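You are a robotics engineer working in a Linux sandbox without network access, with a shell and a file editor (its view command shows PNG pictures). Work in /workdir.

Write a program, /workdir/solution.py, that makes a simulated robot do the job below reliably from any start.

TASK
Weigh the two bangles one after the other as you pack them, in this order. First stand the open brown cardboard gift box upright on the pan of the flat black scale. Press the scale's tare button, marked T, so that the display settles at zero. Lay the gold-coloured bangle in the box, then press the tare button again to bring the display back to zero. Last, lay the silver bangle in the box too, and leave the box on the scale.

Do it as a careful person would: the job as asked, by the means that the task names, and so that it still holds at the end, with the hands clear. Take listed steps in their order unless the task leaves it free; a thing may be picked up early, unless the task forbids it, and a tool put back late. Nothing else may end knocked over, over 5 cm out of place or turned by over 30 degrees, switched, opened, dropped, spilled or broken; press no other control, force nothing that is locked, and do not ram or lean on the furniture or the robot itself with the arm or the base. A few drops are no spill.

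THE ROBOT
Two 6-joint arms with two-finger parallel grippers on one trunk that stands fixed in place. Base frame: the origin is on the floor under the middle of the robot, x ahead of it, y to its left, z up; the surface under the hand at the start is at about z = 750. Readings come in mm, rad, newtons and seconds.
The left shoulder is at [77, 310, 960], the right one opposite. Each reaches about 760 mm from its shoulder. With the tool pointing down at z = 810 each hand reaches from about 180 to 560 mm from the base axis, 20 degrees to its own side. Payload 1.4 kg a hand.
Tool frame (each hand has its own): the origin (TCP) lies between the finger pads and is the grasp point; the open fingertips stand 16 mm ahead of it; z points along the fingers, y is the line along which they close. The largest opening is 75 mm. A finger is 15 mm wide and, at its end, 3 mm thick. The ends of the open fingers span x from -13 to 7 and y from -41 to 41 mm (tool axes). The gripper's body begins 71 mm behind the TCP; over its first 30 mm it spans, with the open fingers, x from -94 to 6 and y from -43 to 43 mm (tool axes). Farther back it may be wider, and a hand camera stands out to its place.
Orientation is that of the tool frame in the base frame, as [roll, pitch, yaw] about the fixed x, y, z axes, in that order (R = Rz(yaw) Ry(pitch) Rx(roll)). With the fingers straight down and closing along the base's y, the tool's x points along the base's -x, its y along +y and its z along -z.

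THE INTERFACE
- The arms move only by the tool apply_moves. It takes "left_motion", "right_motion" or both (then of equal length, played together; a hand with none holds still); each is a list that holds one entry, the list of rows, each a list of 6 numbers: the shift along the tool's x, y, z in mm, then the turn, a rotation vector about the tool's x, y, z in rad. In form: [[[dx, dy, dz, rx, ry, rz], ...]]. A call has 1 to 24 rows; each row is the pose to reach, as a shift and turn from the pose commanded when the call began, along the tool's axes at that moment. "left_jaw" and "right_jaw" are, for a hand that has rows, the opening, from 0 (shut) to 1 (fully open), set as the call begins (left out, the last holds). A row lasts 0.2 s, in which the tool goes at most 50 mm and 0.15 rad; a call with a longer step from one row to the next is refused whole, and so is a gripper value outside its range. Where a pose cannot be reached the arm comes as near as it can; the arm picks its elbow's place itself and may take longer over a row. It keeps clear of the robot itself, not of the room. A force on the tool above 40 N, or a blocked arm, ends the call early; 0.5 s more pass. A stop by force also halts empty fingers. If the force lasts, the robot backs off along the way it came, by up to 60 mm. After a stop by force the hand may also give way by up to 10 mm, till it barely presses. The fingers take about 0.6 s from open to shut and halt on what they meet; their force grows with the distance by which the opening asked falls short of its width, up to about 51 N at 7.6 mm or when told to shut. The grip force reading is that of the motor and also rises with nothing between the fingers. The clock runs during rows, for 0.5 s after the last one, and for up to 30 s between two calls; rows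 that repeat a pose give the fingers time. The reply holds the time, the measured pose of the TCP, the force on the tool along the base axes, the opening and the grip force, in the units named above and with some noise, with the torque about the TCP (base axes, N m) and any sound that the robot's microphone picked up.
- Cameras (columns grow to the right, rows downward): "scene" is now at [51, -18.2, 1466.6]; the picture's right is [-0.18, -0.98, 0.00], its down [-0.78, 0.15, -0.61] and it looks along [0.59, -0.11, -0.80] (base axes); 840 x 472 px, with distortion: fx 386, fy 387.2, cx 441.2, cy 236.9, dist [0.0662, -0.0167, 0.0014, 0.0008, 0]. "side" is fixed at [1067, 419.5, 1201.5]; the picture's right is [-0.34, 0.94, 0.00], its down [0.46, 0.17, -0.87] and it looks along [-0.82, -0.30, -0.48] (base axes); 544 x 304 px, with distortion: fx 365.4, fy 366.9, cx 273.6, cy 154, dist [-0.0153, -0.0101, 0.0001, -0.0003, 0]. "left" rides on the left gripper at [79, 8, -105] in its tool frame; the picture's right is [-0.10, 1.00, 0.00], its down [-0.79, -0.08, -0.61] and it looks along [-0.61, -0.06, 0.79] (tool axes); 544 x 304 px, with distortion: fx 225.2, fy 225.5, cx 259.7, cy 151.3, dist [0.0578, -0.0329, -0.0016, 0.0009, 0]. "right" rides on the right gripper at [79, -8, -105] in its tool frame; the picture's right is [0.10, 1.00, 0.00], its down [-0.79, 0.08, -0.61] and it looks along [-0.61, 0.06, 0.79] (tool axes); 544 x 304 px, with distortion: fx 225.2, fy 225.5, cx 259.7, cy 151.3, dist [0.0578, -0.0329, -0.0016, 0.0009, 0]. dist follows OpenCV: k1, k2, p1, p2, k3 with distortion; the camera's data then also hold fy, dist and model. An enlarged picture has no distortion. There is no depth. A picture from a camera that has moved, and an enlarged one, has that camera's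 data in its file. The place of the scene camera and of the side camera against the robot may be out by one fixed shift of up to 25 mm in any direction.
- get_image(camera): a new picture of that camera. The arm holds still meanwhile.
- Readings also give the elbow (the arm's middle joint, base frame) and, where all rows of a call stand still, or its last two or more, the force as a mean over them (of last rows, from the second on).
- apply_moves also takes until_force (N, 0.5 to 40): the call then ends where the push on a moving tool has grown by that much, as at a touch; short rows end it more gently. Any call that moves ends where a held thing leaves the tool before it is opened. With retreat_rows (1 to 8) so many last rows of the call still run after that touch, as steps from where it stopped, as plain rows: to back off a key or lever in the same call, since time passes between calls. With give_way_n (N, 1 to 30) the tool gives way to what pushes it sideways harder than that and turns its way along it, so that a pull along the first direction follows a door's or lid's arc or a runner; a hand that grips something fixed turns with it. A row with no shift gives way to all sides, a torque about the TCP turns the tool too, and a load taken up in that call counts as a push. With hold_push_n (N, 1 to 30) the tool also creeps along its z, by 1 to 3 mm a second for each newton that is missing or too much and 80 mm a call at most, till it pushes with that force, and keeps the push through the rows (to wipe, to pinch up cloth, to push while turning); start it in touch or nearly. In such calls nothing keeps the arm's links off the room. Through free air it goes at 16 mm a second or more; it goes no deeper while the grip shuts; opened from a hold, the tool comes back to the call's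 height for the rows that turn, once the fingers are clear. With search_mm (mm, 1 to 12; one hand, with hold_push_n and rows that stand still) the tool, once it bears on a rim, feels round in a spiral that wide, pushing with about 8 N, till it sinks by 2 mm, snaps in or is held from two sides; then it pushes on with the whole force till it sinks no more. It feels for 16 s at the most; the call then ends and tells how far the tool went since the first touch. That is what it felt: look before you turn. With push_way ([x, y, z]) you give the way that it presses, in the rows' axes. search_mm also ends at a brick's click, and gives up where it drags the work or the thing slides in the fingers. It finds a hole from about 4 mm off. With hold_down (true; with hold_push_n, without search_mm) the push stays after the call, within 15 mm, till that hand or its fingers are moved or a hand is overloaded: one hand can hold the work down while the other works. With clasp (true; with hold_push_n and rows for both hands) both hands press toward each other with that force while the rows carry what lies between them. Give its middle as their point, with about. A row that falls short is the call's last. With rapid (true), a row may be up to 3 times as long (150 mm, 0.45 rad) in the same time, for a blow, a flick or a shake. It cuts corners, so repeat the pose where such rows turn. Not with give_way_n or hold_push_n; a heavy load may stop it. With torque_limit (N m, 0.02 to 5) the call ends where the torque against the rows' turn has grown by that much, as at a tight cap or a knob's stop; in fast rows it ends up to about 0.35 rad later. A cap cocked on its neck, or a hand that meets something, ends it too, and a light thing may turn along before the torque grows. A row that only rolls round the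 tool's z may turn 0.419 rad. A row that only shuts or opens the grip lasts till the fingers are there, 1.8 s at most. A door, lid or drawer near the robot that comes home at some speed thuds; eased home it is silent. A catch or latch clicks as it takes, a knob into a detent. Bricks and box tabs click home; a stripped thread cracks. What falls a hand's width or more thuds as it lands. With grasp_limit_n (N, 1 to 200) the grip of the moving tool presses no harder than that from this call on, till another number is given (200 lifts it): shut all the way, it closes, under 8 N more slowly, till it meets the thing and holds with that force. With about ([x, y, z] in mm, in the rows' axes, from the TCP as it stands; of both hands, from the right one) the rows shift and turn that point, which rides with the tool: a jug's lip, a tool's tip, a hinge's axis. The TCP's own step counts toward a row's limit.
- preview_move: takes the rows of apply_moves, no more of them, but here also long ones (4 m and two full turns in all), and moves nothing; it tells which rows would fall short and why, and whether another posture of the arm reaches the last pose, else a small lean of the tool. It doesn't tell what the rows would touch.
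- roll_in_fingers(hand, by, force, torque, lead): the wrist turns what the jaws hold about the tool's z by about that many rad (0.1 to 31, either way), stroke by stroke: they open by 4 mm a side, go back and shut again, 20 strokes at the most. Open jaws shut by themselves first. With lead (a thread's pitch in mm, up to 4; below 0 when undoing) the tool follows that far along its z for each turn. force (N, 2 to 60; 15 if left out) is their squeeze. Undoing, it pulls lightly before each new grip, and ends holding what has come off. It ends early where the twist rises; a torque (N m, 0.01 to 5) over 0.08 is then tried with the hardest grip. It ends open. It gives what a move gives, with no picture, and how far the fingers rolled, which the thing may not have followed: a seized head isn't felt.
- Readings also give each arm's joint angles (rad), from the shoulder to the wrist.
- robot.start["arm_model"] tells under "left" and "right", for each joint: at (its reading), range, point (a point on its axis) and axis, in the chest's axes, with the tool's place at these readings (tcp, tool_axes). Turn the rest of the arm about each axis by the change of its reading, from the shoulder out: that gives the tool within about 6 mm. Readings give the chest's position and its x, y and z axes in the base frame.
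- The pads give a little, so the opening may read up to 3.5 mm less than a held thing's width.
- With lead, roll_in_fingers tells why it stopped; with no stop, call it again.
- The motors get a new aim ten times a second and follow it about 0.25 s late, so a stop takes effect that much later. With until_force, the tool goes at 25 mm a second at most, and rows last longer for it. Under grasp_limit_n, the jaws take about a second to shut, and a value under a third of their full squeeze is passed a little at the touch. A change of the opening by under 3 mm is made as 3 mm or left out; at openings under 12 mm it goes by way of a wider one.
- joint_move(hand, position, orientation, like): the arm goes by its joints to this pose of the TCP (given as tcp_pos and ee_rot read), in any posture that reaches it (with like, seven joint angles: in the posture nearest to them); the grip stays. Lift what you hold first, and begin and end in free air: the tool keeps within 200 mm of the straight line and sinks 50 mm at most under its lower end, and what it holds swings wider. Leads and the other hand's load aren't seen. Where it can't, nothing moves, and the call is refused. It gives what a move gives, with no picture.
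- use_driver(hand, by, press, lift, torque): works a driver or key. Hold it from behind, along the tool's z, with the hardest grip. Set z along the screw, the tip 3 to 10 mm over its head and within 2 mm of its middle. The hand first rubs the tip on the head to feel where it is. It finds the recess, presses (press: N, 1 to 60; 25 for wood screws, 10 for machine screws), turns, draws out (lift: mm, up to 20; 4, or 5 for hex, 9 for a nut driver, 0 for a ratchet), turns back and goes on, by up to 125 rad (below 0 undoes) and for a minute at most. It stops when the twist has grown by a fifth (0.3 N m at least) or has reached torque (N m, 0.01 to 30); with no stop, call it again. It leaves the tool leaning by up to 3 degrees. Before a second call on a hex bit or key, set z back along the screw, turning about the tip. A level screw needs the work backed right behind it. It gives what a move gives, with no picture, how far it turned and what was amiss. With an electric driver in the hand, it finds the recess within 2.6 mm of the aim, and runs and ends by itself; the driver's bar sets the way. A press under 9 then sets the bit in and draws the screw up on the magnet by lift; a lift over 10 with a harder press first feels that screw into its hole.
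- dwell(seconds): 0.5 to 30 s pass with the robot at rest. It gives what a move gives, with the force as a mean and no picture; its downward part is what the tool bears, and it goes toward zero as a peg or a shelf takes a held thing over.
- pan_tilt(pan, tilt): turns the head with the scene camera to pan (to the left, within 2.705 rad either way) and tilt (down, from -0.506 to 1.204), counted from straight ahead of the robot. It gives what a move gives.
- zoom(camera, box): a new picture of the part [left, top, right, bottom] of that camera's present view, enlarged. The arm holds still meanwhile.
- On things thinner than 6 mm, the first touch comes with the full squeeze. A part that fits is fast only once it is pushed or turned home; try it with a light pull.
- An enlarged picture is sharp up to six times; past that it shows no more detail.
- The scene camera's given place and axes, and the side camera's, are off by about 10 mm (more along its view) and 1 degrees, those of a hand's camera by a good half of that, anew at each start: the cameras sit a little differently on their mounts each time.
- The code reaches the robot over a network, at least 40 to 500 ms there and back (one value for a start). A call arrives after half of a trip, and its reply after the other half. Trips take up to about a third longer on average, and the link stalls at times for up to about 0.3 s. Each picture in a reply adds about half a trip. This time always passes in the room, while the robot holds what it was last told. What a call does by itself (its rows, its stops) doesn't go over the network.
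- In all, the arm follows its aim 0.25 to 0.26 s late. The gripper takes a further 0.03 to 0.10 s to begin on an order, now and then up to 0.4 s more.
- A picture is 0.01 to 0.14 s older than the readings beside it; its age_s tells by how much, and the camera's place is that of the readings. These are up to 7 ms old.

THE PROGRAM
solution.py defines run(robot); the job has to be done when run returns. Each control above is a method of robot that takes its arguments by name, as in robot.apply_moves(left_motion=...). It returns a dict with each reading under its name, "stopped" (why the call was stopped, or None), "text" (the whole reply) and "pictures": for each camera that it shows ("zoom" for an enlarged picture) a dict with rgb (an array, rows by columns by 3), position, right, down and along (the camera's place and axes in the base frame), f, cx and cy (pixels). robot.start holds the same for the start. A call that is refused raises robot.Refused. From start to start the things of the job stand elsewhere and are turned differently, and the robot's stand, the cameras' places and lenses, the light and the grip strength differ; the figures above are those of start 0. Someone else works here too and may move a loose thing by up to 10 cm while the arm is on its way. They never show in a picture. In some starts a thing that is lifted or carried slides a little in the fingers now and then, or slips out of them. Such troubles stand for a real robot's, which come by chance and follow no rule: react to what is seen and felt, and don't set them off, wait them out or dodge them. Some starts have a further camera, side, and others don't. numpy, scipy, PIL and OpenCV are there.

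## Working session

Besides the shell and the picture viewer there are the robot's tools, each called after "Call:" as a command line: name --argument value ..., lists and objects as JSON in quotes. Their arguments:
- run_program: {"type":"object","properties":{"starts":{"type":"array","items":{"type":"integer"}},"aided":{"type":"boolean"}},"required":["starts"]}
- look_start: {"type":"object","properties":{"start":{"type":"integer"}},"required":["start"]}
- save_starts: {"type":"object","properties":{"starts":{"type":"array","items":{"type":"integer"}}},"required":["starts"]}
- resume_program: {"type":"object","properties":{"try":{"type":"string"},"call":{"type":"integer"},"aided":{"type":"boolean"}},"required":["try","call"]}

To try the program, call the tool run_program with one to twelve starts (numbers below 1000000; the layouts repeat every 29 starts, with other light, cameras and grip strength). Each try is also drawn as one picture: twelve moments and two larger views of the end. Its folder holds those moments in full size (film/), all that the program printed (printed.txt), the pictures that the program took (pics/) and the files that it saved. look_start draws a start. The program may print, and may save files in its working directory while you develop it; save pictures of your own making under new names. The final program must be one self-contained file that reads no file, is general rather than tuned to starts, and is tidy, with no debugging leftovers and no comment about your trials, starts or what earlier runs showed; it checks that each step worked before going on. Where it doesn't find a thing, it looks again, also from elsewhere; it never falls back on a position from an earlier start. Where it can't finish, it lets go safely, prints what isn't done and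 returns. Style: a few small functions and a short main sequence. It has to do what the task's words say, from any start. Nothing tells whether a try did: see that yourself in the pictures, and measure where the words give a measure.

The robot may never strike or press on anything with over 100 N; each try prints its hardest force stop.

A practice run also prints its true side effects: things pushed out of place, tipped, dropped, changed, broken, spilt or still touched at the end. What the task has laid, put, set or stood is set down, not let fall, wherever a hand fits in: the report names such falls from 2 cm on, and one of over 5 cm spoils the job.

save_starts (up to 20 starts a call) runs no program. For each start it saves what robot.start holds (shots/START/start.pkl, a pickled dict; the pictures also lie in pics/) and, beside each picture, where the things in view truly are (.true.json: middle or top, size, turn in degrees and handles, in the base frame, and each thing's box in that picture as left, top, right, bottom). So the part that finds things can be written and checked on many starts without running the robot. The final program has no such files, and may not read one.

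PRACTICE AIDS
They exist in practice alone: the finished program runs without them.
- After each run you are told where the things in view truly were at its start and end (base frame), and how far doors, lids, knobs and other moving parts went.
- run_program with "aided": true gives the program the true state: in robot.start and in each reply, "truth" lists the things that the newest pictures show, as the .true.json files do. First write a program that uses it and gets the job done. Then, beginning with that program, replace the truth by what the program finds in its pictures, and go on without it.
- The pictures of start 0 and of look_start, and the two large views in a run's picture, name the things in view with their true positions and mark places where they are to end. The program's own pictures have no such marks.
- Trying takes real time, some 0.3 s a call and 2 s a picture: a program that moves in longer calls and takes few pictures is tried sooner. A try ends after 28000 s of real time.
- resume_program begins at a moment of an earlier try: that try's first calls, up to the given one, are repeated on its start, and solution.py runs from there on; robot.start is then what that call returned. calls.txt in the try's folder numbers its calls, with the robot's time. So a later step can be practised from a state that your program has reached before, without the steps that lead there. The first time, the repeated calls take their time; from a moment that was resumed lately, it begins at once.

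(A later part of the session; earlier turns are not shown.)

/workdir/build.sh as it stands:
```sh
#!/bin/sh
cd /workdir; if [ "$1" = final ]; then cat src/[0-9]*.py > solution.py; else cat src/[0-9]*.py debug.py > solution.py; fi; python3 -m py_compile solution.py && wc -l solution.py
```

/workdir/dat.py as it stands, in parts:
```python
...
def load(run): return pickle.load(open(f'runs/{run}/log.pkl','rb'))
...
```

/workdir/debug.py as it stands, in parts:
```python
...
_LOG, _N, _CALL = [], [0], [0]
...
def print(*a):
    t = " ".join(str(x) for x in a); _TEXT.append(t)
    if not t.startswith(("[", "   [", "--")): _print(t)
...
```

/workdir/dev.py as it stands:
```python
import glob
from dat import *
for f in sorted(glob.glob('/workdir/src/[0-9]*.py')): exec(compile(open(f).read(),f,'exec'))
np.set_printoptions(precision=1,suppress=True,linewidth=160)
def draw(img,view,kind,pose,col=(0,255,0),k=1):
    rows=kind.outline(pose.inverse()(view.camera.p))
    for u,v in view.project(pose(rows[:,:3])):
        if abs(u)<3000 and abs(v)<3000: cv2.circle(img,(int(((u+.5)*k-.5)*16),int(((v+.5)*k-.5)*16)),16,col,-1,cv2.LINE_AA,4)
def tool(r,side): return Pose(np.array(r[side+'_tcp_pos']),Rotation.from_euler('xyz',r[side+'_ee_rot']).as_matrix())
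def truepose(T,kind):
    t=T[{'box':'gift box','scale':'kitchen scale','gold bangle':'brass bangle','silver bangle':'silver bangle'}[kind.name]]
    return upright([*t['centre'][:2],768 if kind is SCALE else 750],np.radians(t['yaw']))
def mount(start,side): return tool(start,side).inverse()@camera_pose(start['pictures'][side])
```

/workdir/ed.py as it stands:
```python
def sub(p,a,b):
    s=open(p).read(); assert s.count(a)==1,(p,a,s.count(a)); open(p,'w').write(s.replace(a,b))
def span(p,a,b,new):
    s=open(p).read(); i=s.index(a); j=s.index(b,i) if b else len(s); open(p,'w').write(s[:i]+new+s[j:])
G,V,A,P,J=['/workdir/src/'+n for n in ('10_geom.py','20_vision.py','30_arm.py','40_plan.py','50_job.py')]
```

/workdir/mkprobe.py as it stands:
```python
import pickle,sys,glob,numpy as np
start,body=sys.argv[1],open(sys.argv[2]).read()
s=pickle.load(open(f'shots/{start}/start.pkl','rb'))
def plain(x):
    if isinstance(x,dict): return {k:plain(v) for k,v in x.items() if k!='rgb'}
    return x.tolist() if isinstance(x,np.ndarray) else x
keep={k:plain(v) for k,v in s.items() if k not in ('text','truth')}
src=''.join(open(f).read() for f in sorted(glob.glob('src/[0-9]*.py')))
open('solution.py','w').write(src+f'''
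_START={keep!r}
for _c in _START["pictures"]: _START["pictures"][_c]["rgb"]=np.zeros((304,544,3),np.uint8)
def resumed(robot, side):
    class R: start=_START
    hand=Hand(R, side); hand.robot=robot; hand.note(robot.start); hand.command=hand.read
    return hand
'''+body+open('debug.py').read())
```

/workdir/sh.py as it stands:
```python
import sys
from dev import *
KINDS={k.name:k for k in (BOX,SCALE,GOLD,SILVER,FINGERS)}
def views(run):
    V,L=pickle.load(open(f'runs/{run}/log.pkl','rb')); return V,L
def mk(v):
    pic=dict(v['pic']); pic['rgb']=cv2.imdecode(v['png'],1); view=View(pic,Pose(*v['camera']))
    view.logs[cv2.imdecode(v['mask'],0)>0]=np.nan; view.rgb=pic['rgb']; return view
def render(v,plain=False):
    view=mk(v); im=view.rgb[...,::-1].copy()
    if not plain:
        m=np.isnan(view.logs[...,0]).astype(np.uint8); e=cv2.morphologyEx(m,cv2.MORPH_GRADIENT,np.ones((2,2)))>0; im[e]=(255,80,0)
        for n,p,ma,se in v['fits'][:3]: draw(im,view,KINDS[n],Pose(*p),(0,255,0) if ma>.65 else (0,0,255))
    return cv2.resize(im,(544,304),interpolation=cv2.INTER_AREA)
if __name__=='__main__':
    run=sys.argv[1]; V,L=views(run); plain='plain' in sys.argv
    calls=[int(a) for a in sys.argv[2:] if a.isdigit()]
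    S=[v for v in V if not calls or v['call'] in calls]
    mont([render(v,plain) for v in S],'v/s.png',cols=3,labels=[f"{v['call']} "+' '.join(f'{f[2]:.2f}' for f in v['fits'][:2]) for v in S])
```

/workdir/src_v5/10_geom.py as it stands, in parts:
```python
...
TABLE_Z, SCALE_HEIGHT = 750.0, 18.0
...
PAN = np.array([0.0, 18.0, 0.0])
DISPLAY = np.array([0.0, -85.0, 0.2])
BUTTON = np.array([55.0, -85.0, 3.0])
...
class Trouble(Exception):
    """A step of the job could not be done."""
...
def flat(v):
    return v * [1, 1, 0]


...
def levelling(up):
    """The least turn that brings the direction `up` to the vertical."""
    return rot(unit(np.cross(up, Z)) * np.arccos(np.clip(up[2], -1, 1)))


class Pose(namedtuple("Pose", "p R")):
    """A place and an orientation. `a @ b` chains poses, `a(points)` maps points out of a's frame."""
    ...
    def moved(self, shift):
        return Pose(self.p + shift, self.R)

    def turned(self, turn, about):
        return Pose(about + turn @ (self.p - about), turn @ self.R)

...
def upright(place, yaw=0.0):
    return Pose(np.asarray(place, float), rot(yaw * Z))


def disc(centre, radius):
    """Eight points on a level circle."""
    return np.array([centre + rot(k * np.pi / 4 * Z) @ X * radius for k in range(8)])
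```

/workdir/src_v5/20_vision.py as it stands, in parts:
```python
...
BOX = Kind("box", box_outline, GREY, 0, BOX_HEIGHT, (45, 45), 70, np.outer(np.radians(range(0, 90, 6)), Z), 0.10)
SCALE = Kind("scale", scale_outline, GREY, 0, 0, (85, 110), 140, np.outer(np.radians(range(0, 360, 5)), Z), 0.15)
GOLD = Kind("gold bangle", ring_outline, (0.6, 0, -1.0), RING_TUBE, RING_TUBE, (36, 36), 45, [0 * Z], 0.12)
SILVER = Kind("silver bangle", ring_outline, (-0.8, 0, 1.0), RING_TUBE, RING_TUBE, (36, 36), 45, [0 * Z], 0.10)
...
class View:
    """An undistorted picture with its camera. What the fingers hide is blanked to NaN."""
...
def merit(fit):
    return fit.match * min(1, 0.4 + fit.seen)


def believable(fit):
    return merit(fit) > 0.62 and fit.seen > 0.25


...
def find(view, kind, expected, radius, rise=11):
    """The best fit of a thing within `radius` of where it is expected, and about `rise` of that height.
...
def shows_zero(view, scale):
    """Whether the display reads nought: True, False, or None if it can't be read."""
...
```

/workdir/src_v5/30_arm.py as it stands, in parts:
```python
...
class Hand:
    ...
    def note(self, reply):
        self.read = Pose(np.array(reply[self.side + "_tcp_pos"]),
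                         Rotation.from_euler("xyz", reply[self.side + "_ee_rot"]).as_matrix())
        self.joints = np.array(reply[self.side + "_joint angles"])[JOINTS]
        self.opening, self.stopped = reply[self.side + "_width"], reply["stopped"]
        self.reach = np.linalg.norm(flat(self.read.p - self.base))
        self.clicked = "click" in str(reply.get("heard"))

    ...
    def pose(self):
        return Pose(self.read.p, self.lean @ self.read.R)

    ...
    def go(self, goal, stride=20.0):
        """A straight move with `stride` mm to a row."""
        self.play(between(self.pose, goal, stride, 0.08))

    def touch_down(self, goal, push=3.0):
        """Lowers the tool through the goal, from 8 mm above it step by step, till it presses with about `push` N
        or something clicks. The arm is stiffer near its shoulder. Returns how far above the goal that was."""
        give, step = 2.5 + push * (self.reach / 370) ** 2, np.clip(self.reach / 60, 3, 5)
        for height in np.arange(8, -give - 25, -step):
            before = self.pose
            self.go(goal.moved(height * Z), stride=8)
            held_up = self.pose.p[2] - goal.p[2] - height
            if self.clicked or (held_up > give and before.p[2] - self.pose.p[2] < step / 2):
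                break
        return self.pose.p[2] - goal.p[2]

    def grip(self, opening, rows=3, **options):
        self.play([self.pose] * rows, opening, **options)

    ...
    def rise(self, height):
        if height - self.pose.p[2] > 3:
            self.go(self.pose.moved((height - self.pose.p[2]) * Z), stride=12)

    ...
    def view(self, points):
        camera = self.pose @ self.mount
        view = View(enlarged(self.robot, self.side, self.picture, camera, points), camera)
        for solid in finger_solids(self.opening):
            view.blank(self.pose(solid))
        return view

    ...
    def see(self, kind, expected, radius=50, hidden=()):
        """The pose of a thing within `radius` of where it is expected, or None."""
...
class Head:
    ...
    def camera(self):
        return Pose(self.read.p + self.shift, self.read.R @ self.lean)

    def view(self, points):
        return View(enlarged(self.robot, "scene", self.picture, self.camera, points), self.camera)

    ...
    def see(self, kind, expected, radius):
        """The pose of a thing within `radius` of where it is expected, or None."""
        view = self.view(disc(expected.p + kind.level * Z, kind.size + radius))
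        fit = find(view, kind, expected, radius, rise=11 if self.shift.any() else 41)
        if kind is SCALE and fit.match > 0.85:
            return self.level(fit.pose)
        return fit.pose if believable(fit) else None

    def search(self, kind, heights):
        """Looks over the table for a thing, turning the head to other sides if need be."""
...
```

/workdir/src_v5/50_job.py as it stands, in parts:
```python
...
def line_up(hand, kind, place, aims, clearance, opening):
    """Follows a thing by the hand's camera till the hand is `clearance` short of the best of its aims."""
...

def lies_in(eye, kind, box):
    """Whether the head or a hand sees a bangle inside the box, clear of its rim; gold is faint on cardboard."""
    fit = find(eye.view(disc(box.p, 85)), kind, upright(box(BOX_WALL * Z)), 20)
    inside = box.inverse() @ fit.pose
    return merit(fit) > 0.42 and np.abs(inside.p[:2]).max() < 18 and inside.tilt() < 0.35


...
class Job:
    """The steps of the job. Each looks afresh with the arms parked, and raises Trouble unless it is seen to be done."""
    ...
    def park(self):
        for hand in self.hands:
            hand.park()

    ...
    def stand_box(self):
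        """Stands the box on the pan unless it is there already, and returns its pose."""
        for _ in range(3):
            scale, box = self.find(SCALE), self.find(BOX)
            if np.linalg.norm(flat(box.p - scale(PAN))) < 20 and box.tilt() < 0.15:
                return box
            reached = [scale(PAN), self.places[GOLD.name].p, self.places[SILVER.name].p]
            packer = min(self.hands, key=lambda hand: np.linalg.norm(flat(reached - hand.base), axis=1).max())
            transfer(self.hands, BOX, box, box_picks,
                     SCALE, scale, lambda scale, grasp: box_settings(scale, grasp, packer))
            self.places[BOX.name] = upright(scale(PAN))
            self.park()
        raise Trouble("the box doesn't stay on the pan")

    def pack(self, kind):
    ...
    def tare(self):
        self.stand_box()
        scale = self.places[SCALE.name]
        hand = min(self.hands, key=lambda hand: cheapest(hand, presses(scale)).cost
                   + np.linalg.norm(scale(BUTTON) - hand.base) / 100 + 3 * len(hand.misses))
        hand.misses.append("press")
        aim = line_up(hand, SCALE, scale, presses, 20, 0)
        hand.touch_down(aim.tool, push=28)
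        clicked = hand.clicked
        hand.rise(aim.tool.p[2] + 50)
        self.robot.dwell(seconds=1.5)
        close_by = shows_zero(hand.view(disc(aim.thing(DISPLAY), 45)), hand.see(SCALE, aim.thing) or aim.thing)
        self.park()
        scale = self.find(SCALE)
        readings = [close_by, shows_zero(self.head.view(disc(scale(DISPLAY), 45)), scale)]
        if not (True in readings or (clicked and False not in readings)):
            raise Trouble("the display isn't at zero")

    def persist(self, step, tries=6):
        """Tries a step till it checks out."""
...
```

View /workdir/v/s.png

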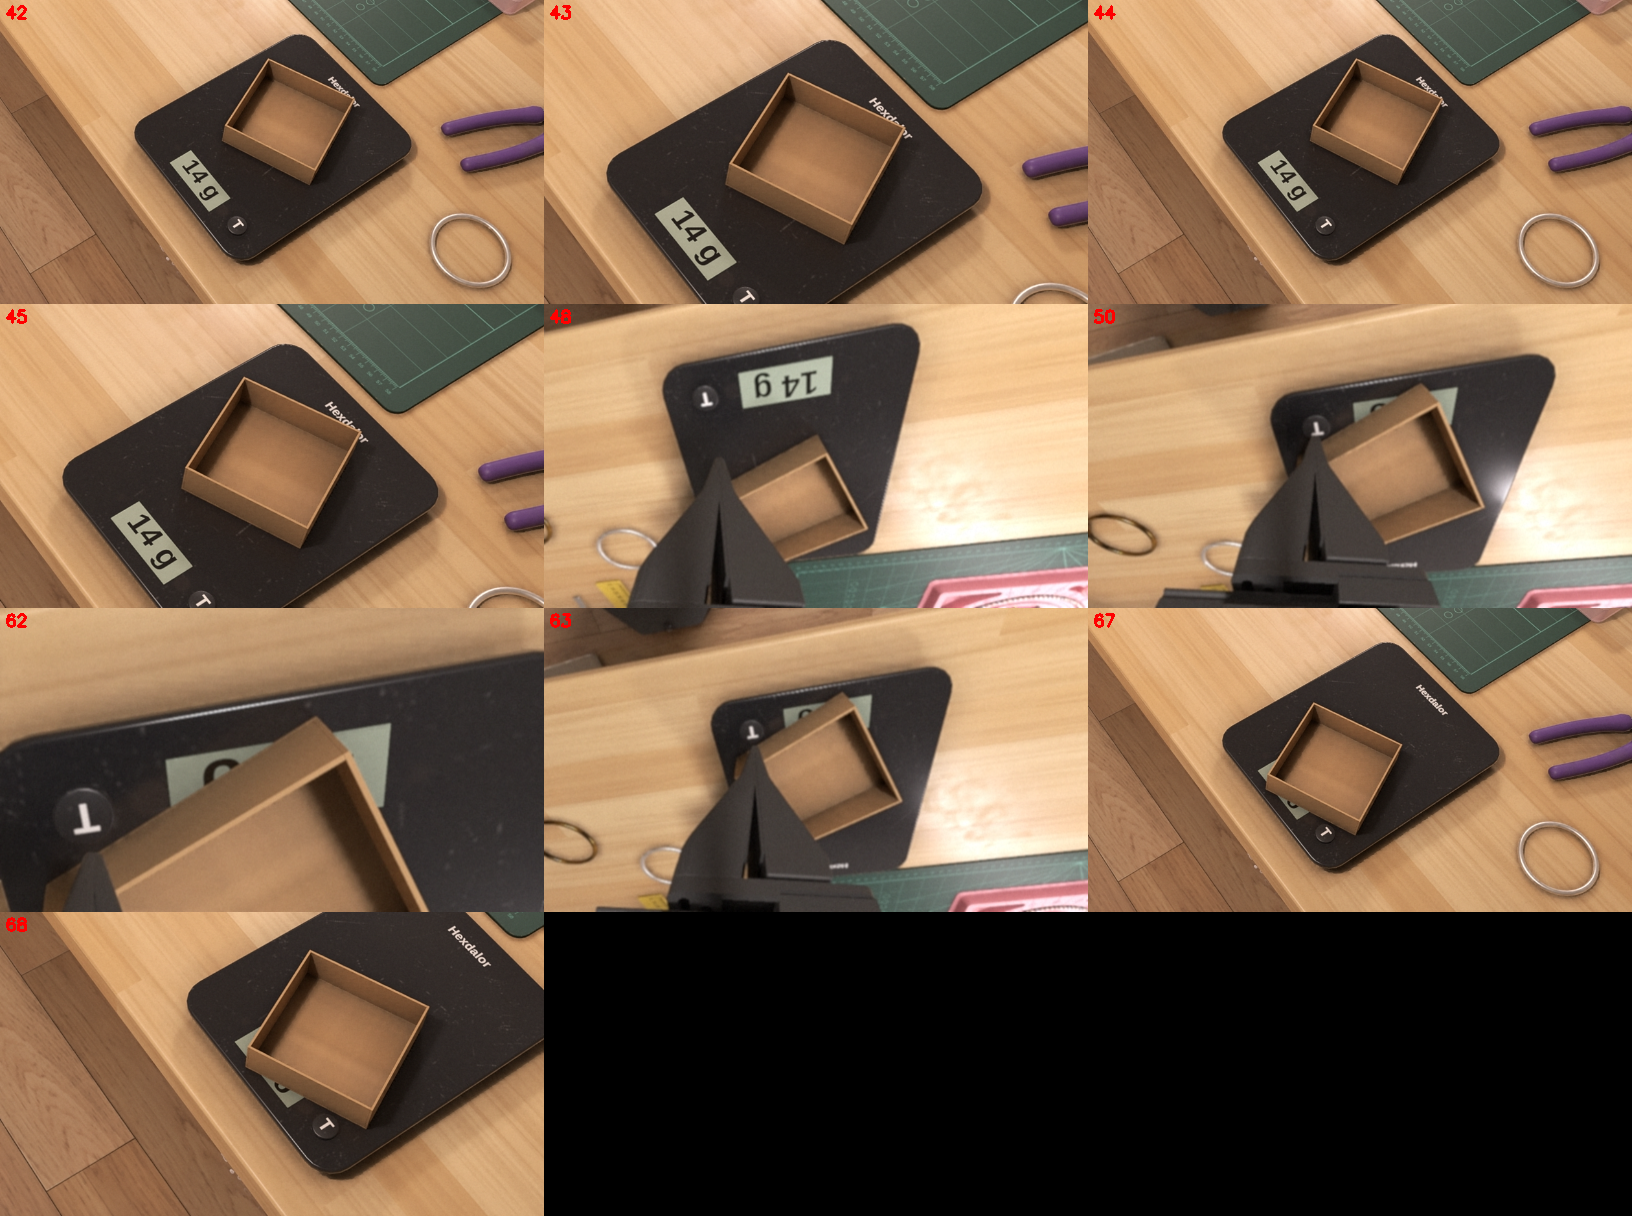

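```bash
cd /workdir && cat > solution.py <<'EOF'
def run(robot):
    s = robot.start
    print({k: v for k, v in s.items() if k.endswith(("tcp_pos", "_force", "heard")) or k in ("stopped", "clock")})
    robot.zoom(camera="scene", box=[250, 120, 550, 289])
EOF
```

```text
(no output)
```

Call:
resume_program --try "030_start258" --call 49

```text
start 258: the program ran to its end; ended at 82 s after 1 calls; force stops 0; side effects: none; picture: runs/031_start258/film.png
truly, at the start (base frame, mm): gift box middle [590.0, 194.0, 764.0], turned 76.0 degrees; kitchen scale pan top [479.0, -55.0, 768.0], turned -135.0 degrees; kitchen scale tare button middle [367.0, -21.0, 769.0], slid to -0.0 (shut 0.0, open 2.0); brass bangle middle [279.0, -257.0, 752.0], turned -105.0 degrees; gift box top [590.0, 194.0, 751.0], turned 76.0 degrees; silver bangle middle [392.0, -227.0, 752.0], turned -139.0 degrees; pliers middle [524.0, -294.0, 758.0], turned -65.0 degrees; teaspoon middle [417.0, -417.0, 757.0], turned -50.0 degrees; kitchen scale middle [467.0, -42.0, 759.0], turned -135.0 degrees; ruler middle [509.0, -410.0, 751.0], turned -43.0 degrees
truly, at the end (base frame, mm): gift box middle [427.0, -20.0, 782.0], turned 71.0 degrees; kitchen scale pan top [479.0, -55.0, 768.0], turned -135.0 degrees; kitchen scale tare button middle [367.0, -21.0, 769.0], slid to -0.0 (shut 0.0, open 2.0); brass bangle middle [279.0, -257.0, 752.0], turned -105.0 degrees; gift box top [427.0, -20.0, 769.0], turned 71.0 degrees; silver bangle middle [392.0, -227.0, 752.0], turned -139.0 degrees; kitchen scale middle [467.0, -42.0, 759.0], turned -135.0 degrees; pliers middle [524.0, -294.0, 758.0], turned -65.0 degrees; ruler middle [509.0, -410.0, 751.0], turned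 -43.0 degrees; gold lobster clasp middle [785.0, -41.0, 757.0], turned -179.0 degrees; teaspoon middle [417.0, -417.0, 757.0], turned -50.0 degrees
truly, parts that move: kitchen scale tare button slides from 0 (shut) to 2 (open) mm: -0 at the start, -0 to -0 on the way, -0 at the end; bead organiser lid turns from 0 (shut) to 110 (open) degrees: -0 at the start, -0 to -0 on the way, -0 at the end
{'stopped': None, 'clock': 81.7, 'left_tcp_pos': [9.2, 677.1, 1002.8], 'left_force': [-0.1, 3.3, 0.0], 'left_grasp_force': 0.0, 'right_tcp_pos': [364.6, -15.3, 808.0], 'right_force': [0.0, -0.6, 0.8], 'right_grasp_force': 36.3}
```

Call:
resume_program --try "030_start258" --call 59

```text
start 258: the program ran to its end; ended at 95 s after 1 calls; force stops 0; side effects: gift box is still touched; picture: runs/032_start258/film.png
truly, at the start (base frame, mm): gift box middle [590.0, 194.0, 764.0], turned 76.0 degrees; kitchen scale pan top [479.0, -55.0, 768.0], turned -135.0 degrees; kitchen scale tare button middle [367.0, -21.0, 769.0], slid to -0.0 (shut 0.0, open 2.0); brass bangle middle [279.0, -257.0, 752.0], turned -105.0 degrees; gift box top [590.0, 194.0, 751.0], turned 76.0 degrees; silver bangle middle [392.0, -227.0, 752.0], turned -139.0 degrees; pliers middle [524.0, -294.0, 758.0], turned -65.0 degrees; teaspoon middle [417.0, -417.0, 757.0], turned -50.0 degrees; kitchen scale middle [467.0, -42.0, 759.0], turned -135.0 degrees; ruler middle [509.0, -410.0, 751.0], turned -43.0 degrees
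truly, at the end (base frame, mm): gift box middle [428.0, -20.0, 782.0], turned 70.0 degrees; kitchen scale pan top [479.0, -55.0, 768.0], turned -135.0 degrees; kitchen scale tare button middle [367.0, -20.0, 769.0], slid to -0.0 (shut 0.0, open 2.0); brass bangle middle [279.0, -257.0, 752.0], turned -105.0 degrees; gift box top [428.0, -20.0, 769.0], turned 70.0 degrees; silver bangle middle [392.0, -227.0, 752.0], turned -139.0 degrees; kitchen scale middle [467.0, -42.0, 759.0], turned -135.0 degrees; pliers middle [524.0, -294.0, 758.0], turned -65.0 degrees; gold lobster clasp middle [785.0, -41.0, 757.0], turned -179.0 degrees; ruler middle [509.0, -410.0, 751.0], turned -43.0 degrees; teaspoon middle [417.0, -417.0, 757.0], turned -50.0 degrees
truly, parts that move: kitchen scale tare button slides from 0 (shut) to 2 (open) mm: -0 at the start, -0 to -0 on the way, -0 at the end
{'stopped': None, 'clock': 94.4, 'left_tcp_pos': [9.2, 676.9, 1003.1], 'left_force': [-0.1, 3.0, -0.1], 'left_grasp_force': 0.0, 'right_tcp_pos': [361.9, -8.8, 795.2], 'right_force': [-3.5, -3.5, 19.6], 'right_grasp_force': 36.2}
```

```bash
cd /workdir && cat > t34.py <<'EOF'
from sh import *
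import glob,re,json
from multiprocessing import Pool
def one(run):
    V,L=views(run); out=[]; T=open(f'runs/{run}/debug.txt').read().split('\n')
    for i,l in enumerate(T):
        if 'CLICK' not in l: continue
        j=max(k for k in range(i) if 'find scale' in T[k]); c=int(re.search(r'\[(\d+)\]',T[j])[1])
        num=lambda key,l:[float(x) for x in re.search(key+r'\[([^\]]*)\]',l)[1].split()]
        height=num('to',l)[2]+num('err',l)[2]-(num('to',T[j+1])[2]-8)
        v=[v for v in V if v['call']==c][0]; view=mk(v); scale=Pose(*v['fits'][0][1])
        scale=scale.turned(levelling(scale.R[:,2]),view.camera.p) if 0 else scale
        fit=find(view,BOX,upright(scale(PAN)),100)
        out.append((run,c,round(height,1),round(merit(fit),2),round(fit.seen,2),round(np.linalg.norm(flat(fit.pose.p-scale(PAN)))),round(np.linalg.norm(flat(fit.pose.p-scale(BUTTON))))))
    return out
runs=[r[5:] for r in sorted(glob.glob('runs/01[2358]_*')+glob.glob('runs/029_*'))]
with Pool(8) as p: R=sum(p.map(one,runs),[])
h=np.array([r[2] for r in R]); print(len(R),'height at click',np.percentile(h,[0,5,50,95,100]))
print('box found on pan',sum(r[5]<20 and r[3]>.62 for r in R))
for r in R:
    if r[5]>=20 and r[3]>.5: print(*r)
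import cv2
run='runs/030_start258'; calls=[l.split()[3] for l in open(run+'/calls.txt')]
z=[i+1 for i,c in enumerate(calls) if c=='zoom']; p=dict(zip(z,sorted(glob.glob(run+'/pics/*_zoom.png'))))[50]
pic=json.load(open(p[:-3]+'json')); pic['rgb']=cv2.imread(p)[...,::-1].copy(); view=View(pic)
fit=find(view,BOX,upright([479,-55,768.]),100); print('258',merit(fit),fit.pose.p)
EOF
OMP_NUM_THREADS=1 python3 t34.py
```

```text
multiprocessing.pool.RemoteTraceback: 
"""
Traceback (most recent call last):
  File "/workdir/t34.py", line 10, in one
    height=num('to',l)[2]+num('err',l)[2]-(num('to',T[j+1])[2]-8)
                                           ~~~^^^^^^^^^^^^^
  File "/workdir/t34.py", line 9, in <lambda>
    num=lambda key,l:[float(x) for x in re.search(key+r'\[([^\]]*)\]',l)[1].split()]
                                        ~~~~~~~~~~~~~~~~~~~~~~~~~~~~~~~~^^^
TypeError: 'NoneType' object is not subscriptable
"""

The above exception was the direct cause of the following exception:

Traceback (most recent call last):
  File "/workdir/t34.py", line 17, in <module>
    with Pool(8) as p: R=sum(p.map(one,runs),[])
                             ~~~~~^^^^^^^^^^
TypeError: 'NoneType' object is not subscriptable
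```

```bash
cd /workdir && python3 - <<'EOF'
s=open('t34.py').read()
s=s.replace("        height=num(","        first=next(t for t in T[j:] if t.startswith('['))\n        height=num(").replace("num('to',T[j+1])","num('to',first)")
open('t34.py','w').write(s)
EOF
OMP_NUM_THREADS=1 python3 t34.py
```

```text
75 height at click [-26.7  -2.7  -1.1   0.4   1. ]
box found on pan 72
258 0.3576164382914598 [421.6  24.7 774.3]
```

```bash
cd /workdir && python3 - <<'EOF'
from ed import *
span(A, "    def touch_down(self, goal, push=3.0):", "    def grip(self", '''    def touch_down(self, goal, push=3.0):
        """Lowers the tool through the goal, from 8 mm above it step by step, till it presses with about `push` N,
        touches something short of the goal, or hears a click. Returns how far above the goal that was."""
        softness, step = (self.reach / 370) ** 2, np.clip(self.reach / 60, 3, 5)
        for aimed in np.arange(8, -28 - push * softness, -step):
            before = self.pose.p[2] - goal.p[2]
            self.go(goal.moved(aimed * Z), stride=8)
            height = self.pose.p[2] - goal.p[2]
            give = 2.5 + softness * (push if height < 5 else 3)
            if self.clicked or (height - aimed > give and before - height < step / 2):
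                break
        return height

''')
sub(J, '''def lies_in(eye''', '''def off_pan(box, scale):
    return np.linalg.norm(flat(box.p - scale(PAN)))


def press_tare(hand, scale):
    """Presses the button, unless the box has been moved. Returns whether it clicked, and whether zero was seen."""
    _, tool, scale = line_up(hand, SCALE, scale, presses, 20, 0)
    box = find(hand.view(disc(scale(PAN), BOX.size + 100)), BOX, upright(scale(PAN) - SCALE_HEIGHT / 2 * Z), 100)
    if believable(box) and off_pan(box.pose, scale) > 30:
        raise Trouble("the box has been moved")
    hand.touch_down(tool, push=28)
    clicked = hand.clicked
    hand.rise(tool.p[2] + 50)
    hand.robot.dwell(seconds=1.5)
    return clicked, shows_zero(hand.view(disc(scale(DISPLAY), 45)), hand.see(SCALE, scale) or scale)


def lies_in(eye''')
sub(J, "if np.linalg.norm(flat(box.p - scale(PAN))) < 20 and", "if off_pan(box, scale) < 20 and")
span(J, "        aim = line_up(hand, SCALE, scale, presses, 20, 0)\n        hand.touch_down(aim.tool, push=28)", "        readings = [close_by", '''        clicked, close_by = press_tare(hand, scale)
        self.park()
        scale = self.find(SCALE)
        if off_pan(self.find(BOX), scale) > 30:
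            raise Trouble("the box was moved during the tare")
''')
EOF
./build.sh; sed -n '/    def tare/,/    def persist/p' src/50_job.py; awk 'length>120' src/*.py
```

```text
1173 solution.py
    def tare(self):
        self.stand_box()
        scale = self.places[SCALE.name]
        hand = min(self.hands, key=lambda hand: cheapest(hand, presses(scale)).cost
                   + np.linalg.norm(scale(BUTTON) - hand.base) / 100 + 3 * len(hand.misses))
        hand.misses.append("press")
        clicked, close_by = press_tare(hand, scale)
        self.park()
        scale = self.find(SCALE)
        if off_pan(self.find(BOX), scale) > 30:
            raise Trouble("the box was moved during the tare")
        readings = [close_by, shows_zero(self.head.view(disc(scale(DISPLAY), 45)), scale)]
        if not (True in readings or (clicked and False not in readings)):
            raise Trouble("the display isn't at zero")

    def persist(self, step, tries=6):
```

Call:
run_program --starts '[258,205,244,252]'

```text
start 258: the program ran to its end; ended at 232 s after 156 calls; force stops 0; side effects: none; picture: runs/033_start258/film.png
truly, at the start (base frame, mm): gift box middle [590.0, 194.0, 764.0], turned 76.0 degrees; kitchen scale pan top [479.0, -55.0, 768.0], turned -135.0 degrees; kitchen scale tare button middle [367.0, -21.0, 769.0], slid to -0.0 (shut 0.0, open 2.0); brass bangle middle [279.0, -257.0, 752.0], turned -105.0 degrees; gift box top [590.0, 194.0, 751.0], turned 76.0 degrees; silver bangle middle [392.0, -227.0, 752.0], turned -139.0 degrees; pliers middle [524.0, -294.0, 758.0], turned -65.0 degrees; teaspoon middle [417.0, -417.0, 757.0], turned -50.0 degrees; kitchen scale middle [467.0, -42.0, 759.0], turned -135.0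 degrees; ruler middle [509.0, -410.0, 751.0], turned -43.0 degrees
truly, at the end (base frame, mm): gift box middle [479.0, -55.0, 782.0], turned 69.0 degrees; kitchen scale pan top [479.0, -55.0, 768.0], turned -135.0 degrees; kitchen scale tare button middle [367.0, -21.0, 769.0], slid to -0.0 (shut 0.0, open 2.0); brass bangle middle [479.0, -50.0, 772.0], turned -46.0 degrees; gift box top [479.0, -55.0, 769.0], turned 69.0 degrees; silver bangle middle [478.0, -53.0, 777.0], turned -137.0 degrees
truly, parts that move: kitchen scale tare button slides from 0 (shut) to 2 (open) mm: -0 at the start, -0 to 2 on the way, -0 at the end; bead organiser lid turns from 0 (shut) to 110 (open) degrees: -0 at the start, -0 to -0 on the way, -0 at the end; top right bead cabinet drawer slides from 0 (shut) to 125 (open) mm: 0 at the start, 0 to 0 on the way, 0 at the end; top third bead cabinet drawer slides from 0 (shut) to 125 (open) mm: 0 at the start, 0 to 0 on the way, 0 at the end
inside Hand gold bangle True m0.68 [ 3.6  7.  13.7] tilt 5.4 call 96
inside Hand silver bangle True m0.98 [2.6 0.5 5.9] tilt 0.9 call 152
Done: both bangles are weighed and lie in the box on the scale.

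start 205: the program ran to its end; ended at 246 s after 164 calls; force stops 0; side effects: none; picture: runs/033_start205/film.png
truly, at the start (base frame, mm): gift box middle [607.0, 228.0, 764.0], turned -38.0 degrees; kitchen scale pan top [550.0, 16.0, 768.0], turned -135.0 degrees; kitchen scale tare button middle [438.0, 50.0, 769.0], slid to -0.0 (shut 0.0, open 2.0); brass bangle middle [426.0, -76.0, 752.0], turned -82.0 degrees; gift box top [607.0, 228.0, 751.0], turned -38.0 degrees; silver bangle middle [404.0, -207.0, 752.0], turned -36.0 degrees; pliers middle [595.0, -223.0, 758.0], turned -65.0 degrees; teaspoon middle [488.0, -346.0, 757.0], turned -50.0 degrees; kitchen scale middle [537.0, 28.0, 759.0], turned -135.0 degrees; ruler middle [580.0, -339.0, 751.0], turned -43.0 degrees
truly, at the end (base frame, mm): gift box middle [543.0, 12.0, 782.0], turned -96.0 degrees; kitchen scale pan top [550.0, 16.0, 768.0], turned -135.0 degrees; kitchen scale tare button middle [438.0, 50.0, 769.0], slid to -0.0 (shut 0.0, open 2.0); brass bangle middle [550.0, 12.0, 772.0], turned -68.0 degrees; gift box top [543.0, 12.0, 769.0], turned -96.0 degrees; silver bangle middle [543.0, 18.0, 777.0], turned -42.0 degrees
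truly, parts that move: kitchen scale tare button slides from 0 (shut) to 2 (open) mm: -0 at the start, -0 to 1.9 on the way, -0 at the end; bead organiser lid turns from 0 (shut) to 110 (open) degrees: -0 at the start, -0 to -0 on the way, -0 at the end; middle right bead cabinet drawer slides from 0 (shut) to 125 (open) mm: 0 at the start, 0 to 0 on the way, 0 at the end; top third bead cabinet drawer slides from 0 (shut) to 125 (open) mm: 0 at the start, 0 to 0 on the way, 0 at the end; middle third bead cabinet drawer slides from 0 (shut) to 125 (open) mm: 0 at the start, 0 to 0 on the way, 0 at the end
ZERO? None 56
inside Hand gold bangle True m0.71 [-2.5 -4.6 10.5] tilt 4.2 call 101
ZERO? None 118
inside Hand silver bangle True m1.00 [ 5.7 -0.7  4.4] tilt 2.7 call 160
Done: both bangles are weighed and lie in the box on the scale.

start 244: the program ran to its end; ended at 268 s after 163 calls; force stops 0; side effects: none; picture: runs/033_start244/film.png
truly, at the start (base frame, mm): gift box middle [706.0, 93.0, 764.0], turned -148.0 degrees; kitchen scale pan top [479.0, -55.0, 768.0], turned -135.0 degrees; kitchen scale tare button middle [367.0, -21.0, 769.0], slid to -0.0 (shut 0.0, open 2.0); brass bangle middle [233.0, -205.0, 752.0], turned -60.0 degrees; gift box top [706.0, 93.0, 751.0], turned -148.0 degrees; silver bangle middle [327.0, -146.0, 752.0], turned 157.0 degrees; kitchen scale middle [467.0, -42.0, 759.0], turned -135.0 degrees; pliers middle [524.0, -294.0, 758.0], turned -65.0 degrees; teaspoon middle [417.0, -417.0, 757.0], turned -50.0 degrees; ruler middle [509.0, -410.0, 751.0], turned -43.0 degrees
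truly, at the end (base frame, mm): gift box middle [481.0, -53.0, 782.0], turned -143.0 degrees; kitchen scale pan top [479.0, -55.0, 768.0], turned -135.0 degrees; kitchen scale tare button middle [367.0, -21.0, 769.0], slid to -0.0 (shut 0.0, open 2.0); brass bangle middle [481.0, -57.0, 772.0], turned 2.0 degrees; gift box top [481.0, -53.0, 769.0], turned -143.0 degrees; silver bangle middle [483.0, -50.0, 777.0], turned 166.0 degrees
truly, parts that move: kitchen scale tare button slides from 0 (shut) to 2 (open) mm: -0 at the start, -0 to 1.9 on the way, -0 at the end; bead organiser lid turns from 0 (shut) to 110 (open) degrees: -0 at the start, -0 to -0 on the way, -0 at the end; 4 mm gold ring lid turns from 0 (shut) to 105 (open) degrees: -0 at the start, -0 to -0 on the way, -0 at the end; top right bead cabinet drawer slides from 0 (shut) to 125 (open) mm: 0 at the start, 0 to 0 on the way, 0 at the end; middle right bead cabinet drawer slides from 0 (shut) to 125 (open) mm: 0 at the start, 0 to 0 on the way, 0 at the end; middle second bead cabinet drawer slides from 0 (shut) to 125 (open) mm: 0 at the start, 0 to 0 on the way, 0 at the end; middle left bead cabinet drawer slides from 0 (shut) to 125 (open) mm: 0 at the start, 0 to 0 on the way, 0 at the end; middle third bead cabinet drawer slides from 0 (shut) to 125 (open) mm: 0 at the start, 0 to 0 on the way, 0 at the end
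inside Hand gold bangle True m0.74 [-2.4 -3.2  1.8] tilt 1.9 call 102
inside Hand silver bangle True m1.00 [4.6 0.8 5.2] tilt 0.7 call 159
Done: both bangles are weighed and lie in the box on the scale.

start 252: the program ran to its end; ended at 273 s after 158 calls; force stops 0; side effects: none; picture: runs/033_start252/film.png
truly, at the start (base frame, mm): gift box middle [266.0, 611.0, 764.0], turned 15.0 degrees; kitchen scale pan top [328.0, 350.0, 768.0], turned -90.0 degrees; kitchen scale tare button middle [224.0, 295.0, 769.0], slid to -0.0 (shut 0.0, open 2.0); brass bangle middle [217.0, 63.0, 752.0], turned 159.0 degrees; gift box top [266.0, 611.0, 751.0], turned 15.0 degrees; silver bangle middle [328.0, 74.0, 752.0], turned 105.0 degrees; kitchen scale middle [310.0, 350.0, 759.0], turned -90.0 degrees; teaspoon middle [540.0, 50.0, 757.0], turned -5.0 degrees; pliers middle [528.0, 212.0, 758.0], turned -20.0 degrees; rose pendant middle [530.0, 715.0, 769.0], turned -90.0 degrees; ruler middle [600.0, 120.0, 751.0], turned 2.0 degrees
truly, at the end (base frame, mm): gift box middle [327.0, 351.0, 782.0], turned 16.0 degrees; kitchen scale pan top [328.0, 350.0, 768.0], turned -90.0 degrees; kitchen scale tare button middle [224.0, 295.0, 769.0], slid to -0.0 (shut 0.0, open 2.0); brass bangle middle [323.0, 351.0, 772.0], turned 163.0 degrees; gift box top [327.0, 351.0, 769.0], turned 16.0 degrees; silver bangle middle [319.0, 351.0, 777.0], turned 74.0 degrees
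truly, parts that move: kitchen scale tare button slides from 0 (shut) to 2 (open) mm: -0 at the start, -0 to 1.7 on the way, -0 at the end; bead organiser lid turns from 0 (shut) to 110 (open) degrees: -0 at the start, -0 to -0 on the way, -0 at the end; 4 mm gold ring lid turns from 0 (shut) to 105 (open) degrees: -0 at the start, -0 to -0 on the way, -0 at the end; 4 mm silver ring lid turns from 0 (shut) to 105 (open) degrees: -0 at the start, -0 to -0 on the way, -0 at the end; 5 mm gold ring lid turns from 0 (shut) to 105 (open) degrees: -0 at the start, -0 to -0 on the way, -0 at the end; 6 mm gold ring lid turns from 0 (shut) to 105 (open) degrees: -0 at the start, -0 to -0 on the way, -0 at the end
ZERO? None 59
inside Hand gold bangle True m0.74 [-2.7  3.9  7.5] tilt 2.6 call 96
ZERO? None 118
inside Hand silver bangle True m1.00 [-6.7  4.   5.5] tilt 1.8 call 155
Done: both bangles are weighed and lie in the box on the scale.
```

Call:
save_starts --starts '[258]'

```text
shots/258: start.pkl, pics/000_scene.true.json, pics/000_right.true.json, pics/000_left.true.json, pics/000_side.true.json
```

```bash
cd /workdir && cat > p2.py <<'EOF'
_START["pictures"]["scene"]["rgb"]=np.zeros((472,840,3),np.uint8)
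def run(robot):
    now, robot.start = robot.start, _START
    job = Job(robot)
    for hand in job.hands:
        hand.note(now); hand.command = hand.read
    job.persist(job.survey)
    scale = job.places[SCALE.name]
    print("off pan", off_pan(job.places[BOX.name], scale))
    for hand in job.hands:
        try: print(press_tare(hand, scale))
        except Trouble as t: print("REFUSED TO PRESS", hand.side, t)
        job.park()
    hand = job.hands[1]
    _, tool, _ = line_up(hand, SCALE, scale, presses, 20, 0)
    print("blind press height", hand.touch_down(tool, push=28), hand.clicked, _LOG[-1][2]["right_force"])
    for step in (job.tare, lambda: job.pack(GOLD), job.tare, lambda: job.pack(SILVER), job.stand_box):
        print(job.persist(step))
EOF
python3 mkprobe.py 258 p2.py && python3 -m py_compile solution.py
```

```text
(no output)
```

Call:
resume_program --try "030_start258" --call 49

```text
start 258: the program ran to its end; ended at 410 s after 207 calls; force stops 0; side effects: none; picture: runs/035_start258/film.png
truly, at the start (base frame, mm): gift box middle [590.0, 194.0, 764.0], turned 76.0 degrees; kitchen scale pan top [479.0, -55.0, 768.0], turned -135.0 degrees; kitchen scale tare button middle [367.0, -21.0, 769.0], slid to -0.0 (shut 0.0, open 2.0); brass bangle middle [279.0, -257.0, 752.0], turned -105.0 degrees; gift box top [590.0, 194.0, 751.0], turned 76.0 degrees; silver bangle middle [392.0, -227.0, 752.0], turned -139.0 degrees; pliers middle [524.0, -294.0, 758.0], turned -65.0 degrees; teaspoon middle [417.0, -417.0, 757.0], turned -50.0 degrees; kitchen scale middle [467.0, -42.0, 759.0], turned -135.0 degrees; ruler middle [509.0, -410.0, 751.0], turned -43.0 degrees
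truly, at the end (base frame, mm): gift box middle [479.0, -56.0, 782.0], turned 75.0 degrees; kitchen scale pan top [479.0, -55.0, 768.0], turned -135.0 degrees; kitchen scale tare button middle [367.0, -21.0, 769.0], slid to -0.0 (shut 0.0, open 2.0); brass bangle middle [482.0, -60.0, 772.0], turned -120.0 degrees; gift box top [479.0, -56.0, 769.0], turned 75.0 degrees; silver bangle middle [472.0, -59.0, 777.0], turned -130.0 degrees
truly, parts that move: kitchen scale tare button slides from 0 (shut) to 2 (open) mm: -0 at the start, -0 to 2 on the way, -0 at the end; middle right bead cabinet drawer slides from 0 (shut) to 125 (open) mm: 0 at the start, 0 to 0 on the way, 0 at the end; top third bead cabinet drawer slides from 0 (shut) to 125 (open) mm: 0 at the start, 0 to 0 on the way, 0 at the end; middle third bead cabinet drawer slides from 0 (shut) to 125 (open) mm: 0 at the start, 0 to 0 on the way, 0 at the end; bead organiser lid turns from 0 (shut) to 110 (open) degrees: -0 at the start, -0 to -0 on the way, -0 at the end; top second bead cabinet drawer slides from 0 (shut) to 125 (open) mm: 0 at the start, 0 to 0 on the way, 0 at the end; middle second bead cabinet drawer slides from 0 (shut) to 125 (open) mm: 0 at the start, 0 to 0 on the way, 0 at the end; bottom third bead cabinet drawer slides from 0 (shut) to 125 (open) mm: 0 at the start, 0 to 0 on the way, 0 at the end
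off pan 63.3129282322861
ZERO? None 29
(True, None)
REFUSED TO PRESS right the box has been moved
blind press height 14.935601536150898 False [3.3, 2.4, 3.8]
True
inside Hand gold bangle True m0.63 [-4.8 -3.6  9.4] tilt 1.5 call 145
True
True
inside Hand silver bangle True m1.00 [-5.7  5.4  2.9] tilt 4.4 call 203
True
True
```

```bash
cd /workdir && grep -n "find box\|find scale" runs/035_start258/debug.txt | sed -n 1,16p | cut -c1-150; python3 sh.py 035_start258 $(grep "find box" runs/035_start258/debug.txt | sed -n 2,7p | sed 's/.*\[\([0-9]*\)\] find.*/\1/' | tr '\n' ' ')
```

```text
6:   [8] find scale m0.82 s1.36 p[481.4 -25.1 780.8] d[-4.6 -1.1 12.8] yaw-135 tilt0.8 cpu1.8
8:   [10] find box m0.96 s1.19 p[440.9  -3.7 783.3] d[-5.1  0.3 15.3] yaw71 tilt0.9 cpu0.0
15:   [17] find scale m0.65 s1.21 p[458.6 -46.8 772.1] d[-22.8 -21.6  -8.6] yaw-139 tilt3.7 cpu1.0
17:   [19] find scale m0.81 s0.73 p[464.6 -42.3 767.7] d[ 1.   0.1 -6.9] yaw-137 tilt2.3 cpu1.0
19:   [21] find scale m0.82 s0.50 p[463.5 -46.1 770. ] d[-0.7 -2.2  2.4] yaw-138 tilt0.4 cpu1.1
20:   [22] find box m0.53 s0.94 p[388.  -32.4 759.8] d[-87.4  26.9  -0.9] yaw42 tilt1.4 cpu1.5
26:   [30] find scale m0.81 s0.91 p[466.  -40.8 766.8] d[ 2.6  5.1 -2.9] yaw-137 tilt0.6 cpu1.1
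33:   [36] find scale m0.69 s1.30 p[462.4 -32.2 766.3] d[-19.   -7.1 -14.5] yaw-135 tilt2.0 cpu1.1
35:   [38] find scale m0.65 s1.01 p[464.9 -36.  769.8] d[ 0.2 -1.1  0.9] yaw-135 tilt0.7 cpu1.2
37:   [40] find scale m0.64 s1.03 p[465.1 -36.7 770.1] d[ 0.6 -0.4  1.2] yaw-135 tilt0.1 cpu1.1
39:   [42] find scale m0.66 s1.08 p[464.9 -36.8 769.8] d[-0.2 -0.2 -0.1] yaw-135 tilt0.1 cpu1.1
40:   [43] find box m0.79 s0.77 p[428.1 -15.7 767.3] d[-49.6  33.9   6.4] yaw71 tilt1.1 cpu1.6
45:   [49] find scale m0.77 s1.33 p[463.9 -35.4 768.4] d[-17.5 -10.3 -12.4] yaw-135 tilt0.8 cpu1.1
47:   [51] find scale m0.68 s1.15 p[463.6 -34.1 769.5] d[-1.5  0.6  0.4] yaw-135 tilt0.7 cpu1.2
52:   [56] find scale m0.82 s1.36 p[481.9 -25.2 780.3] d[ 0.4 -0.1 -0.5] yaw-135 tilt0.9 cpu1.6
53:   [57] find box m0.96 s1.19 p[441.   -3.7 783.3] d[ 0.1  0.  -0. ] yaw71 tilt1.0 cpu0.0
```

View /workdir/v/s.png

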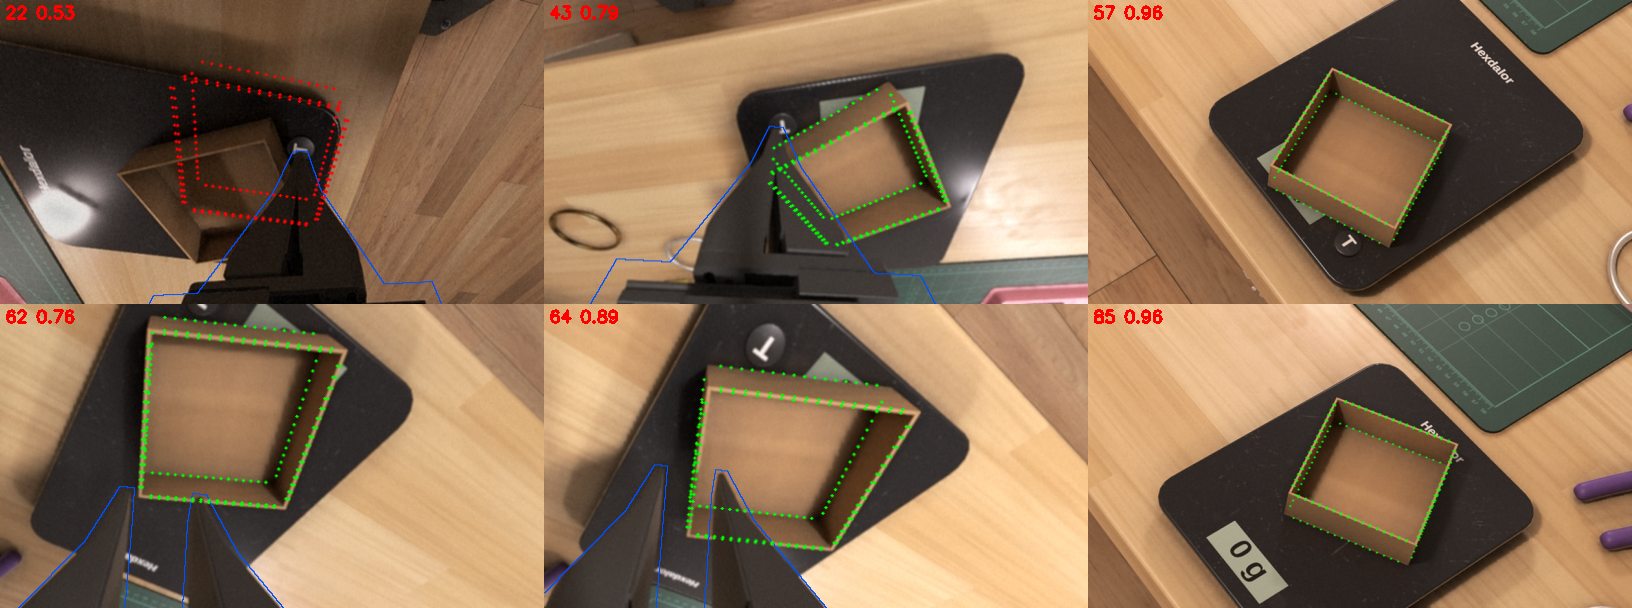

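```bash
cd /workdir && ./build.sh final && awk 'length>120' solution.py; cp solution.py final_v3.py; rm -rf src_v6; cp -r src src_v6; md5sum solution.py; grep -n "open(\|pickle\|TEST\|truth" solution.py
```

```text
1091 solution.py
1265f632030036c838a8a7086f360432  solution.py
```

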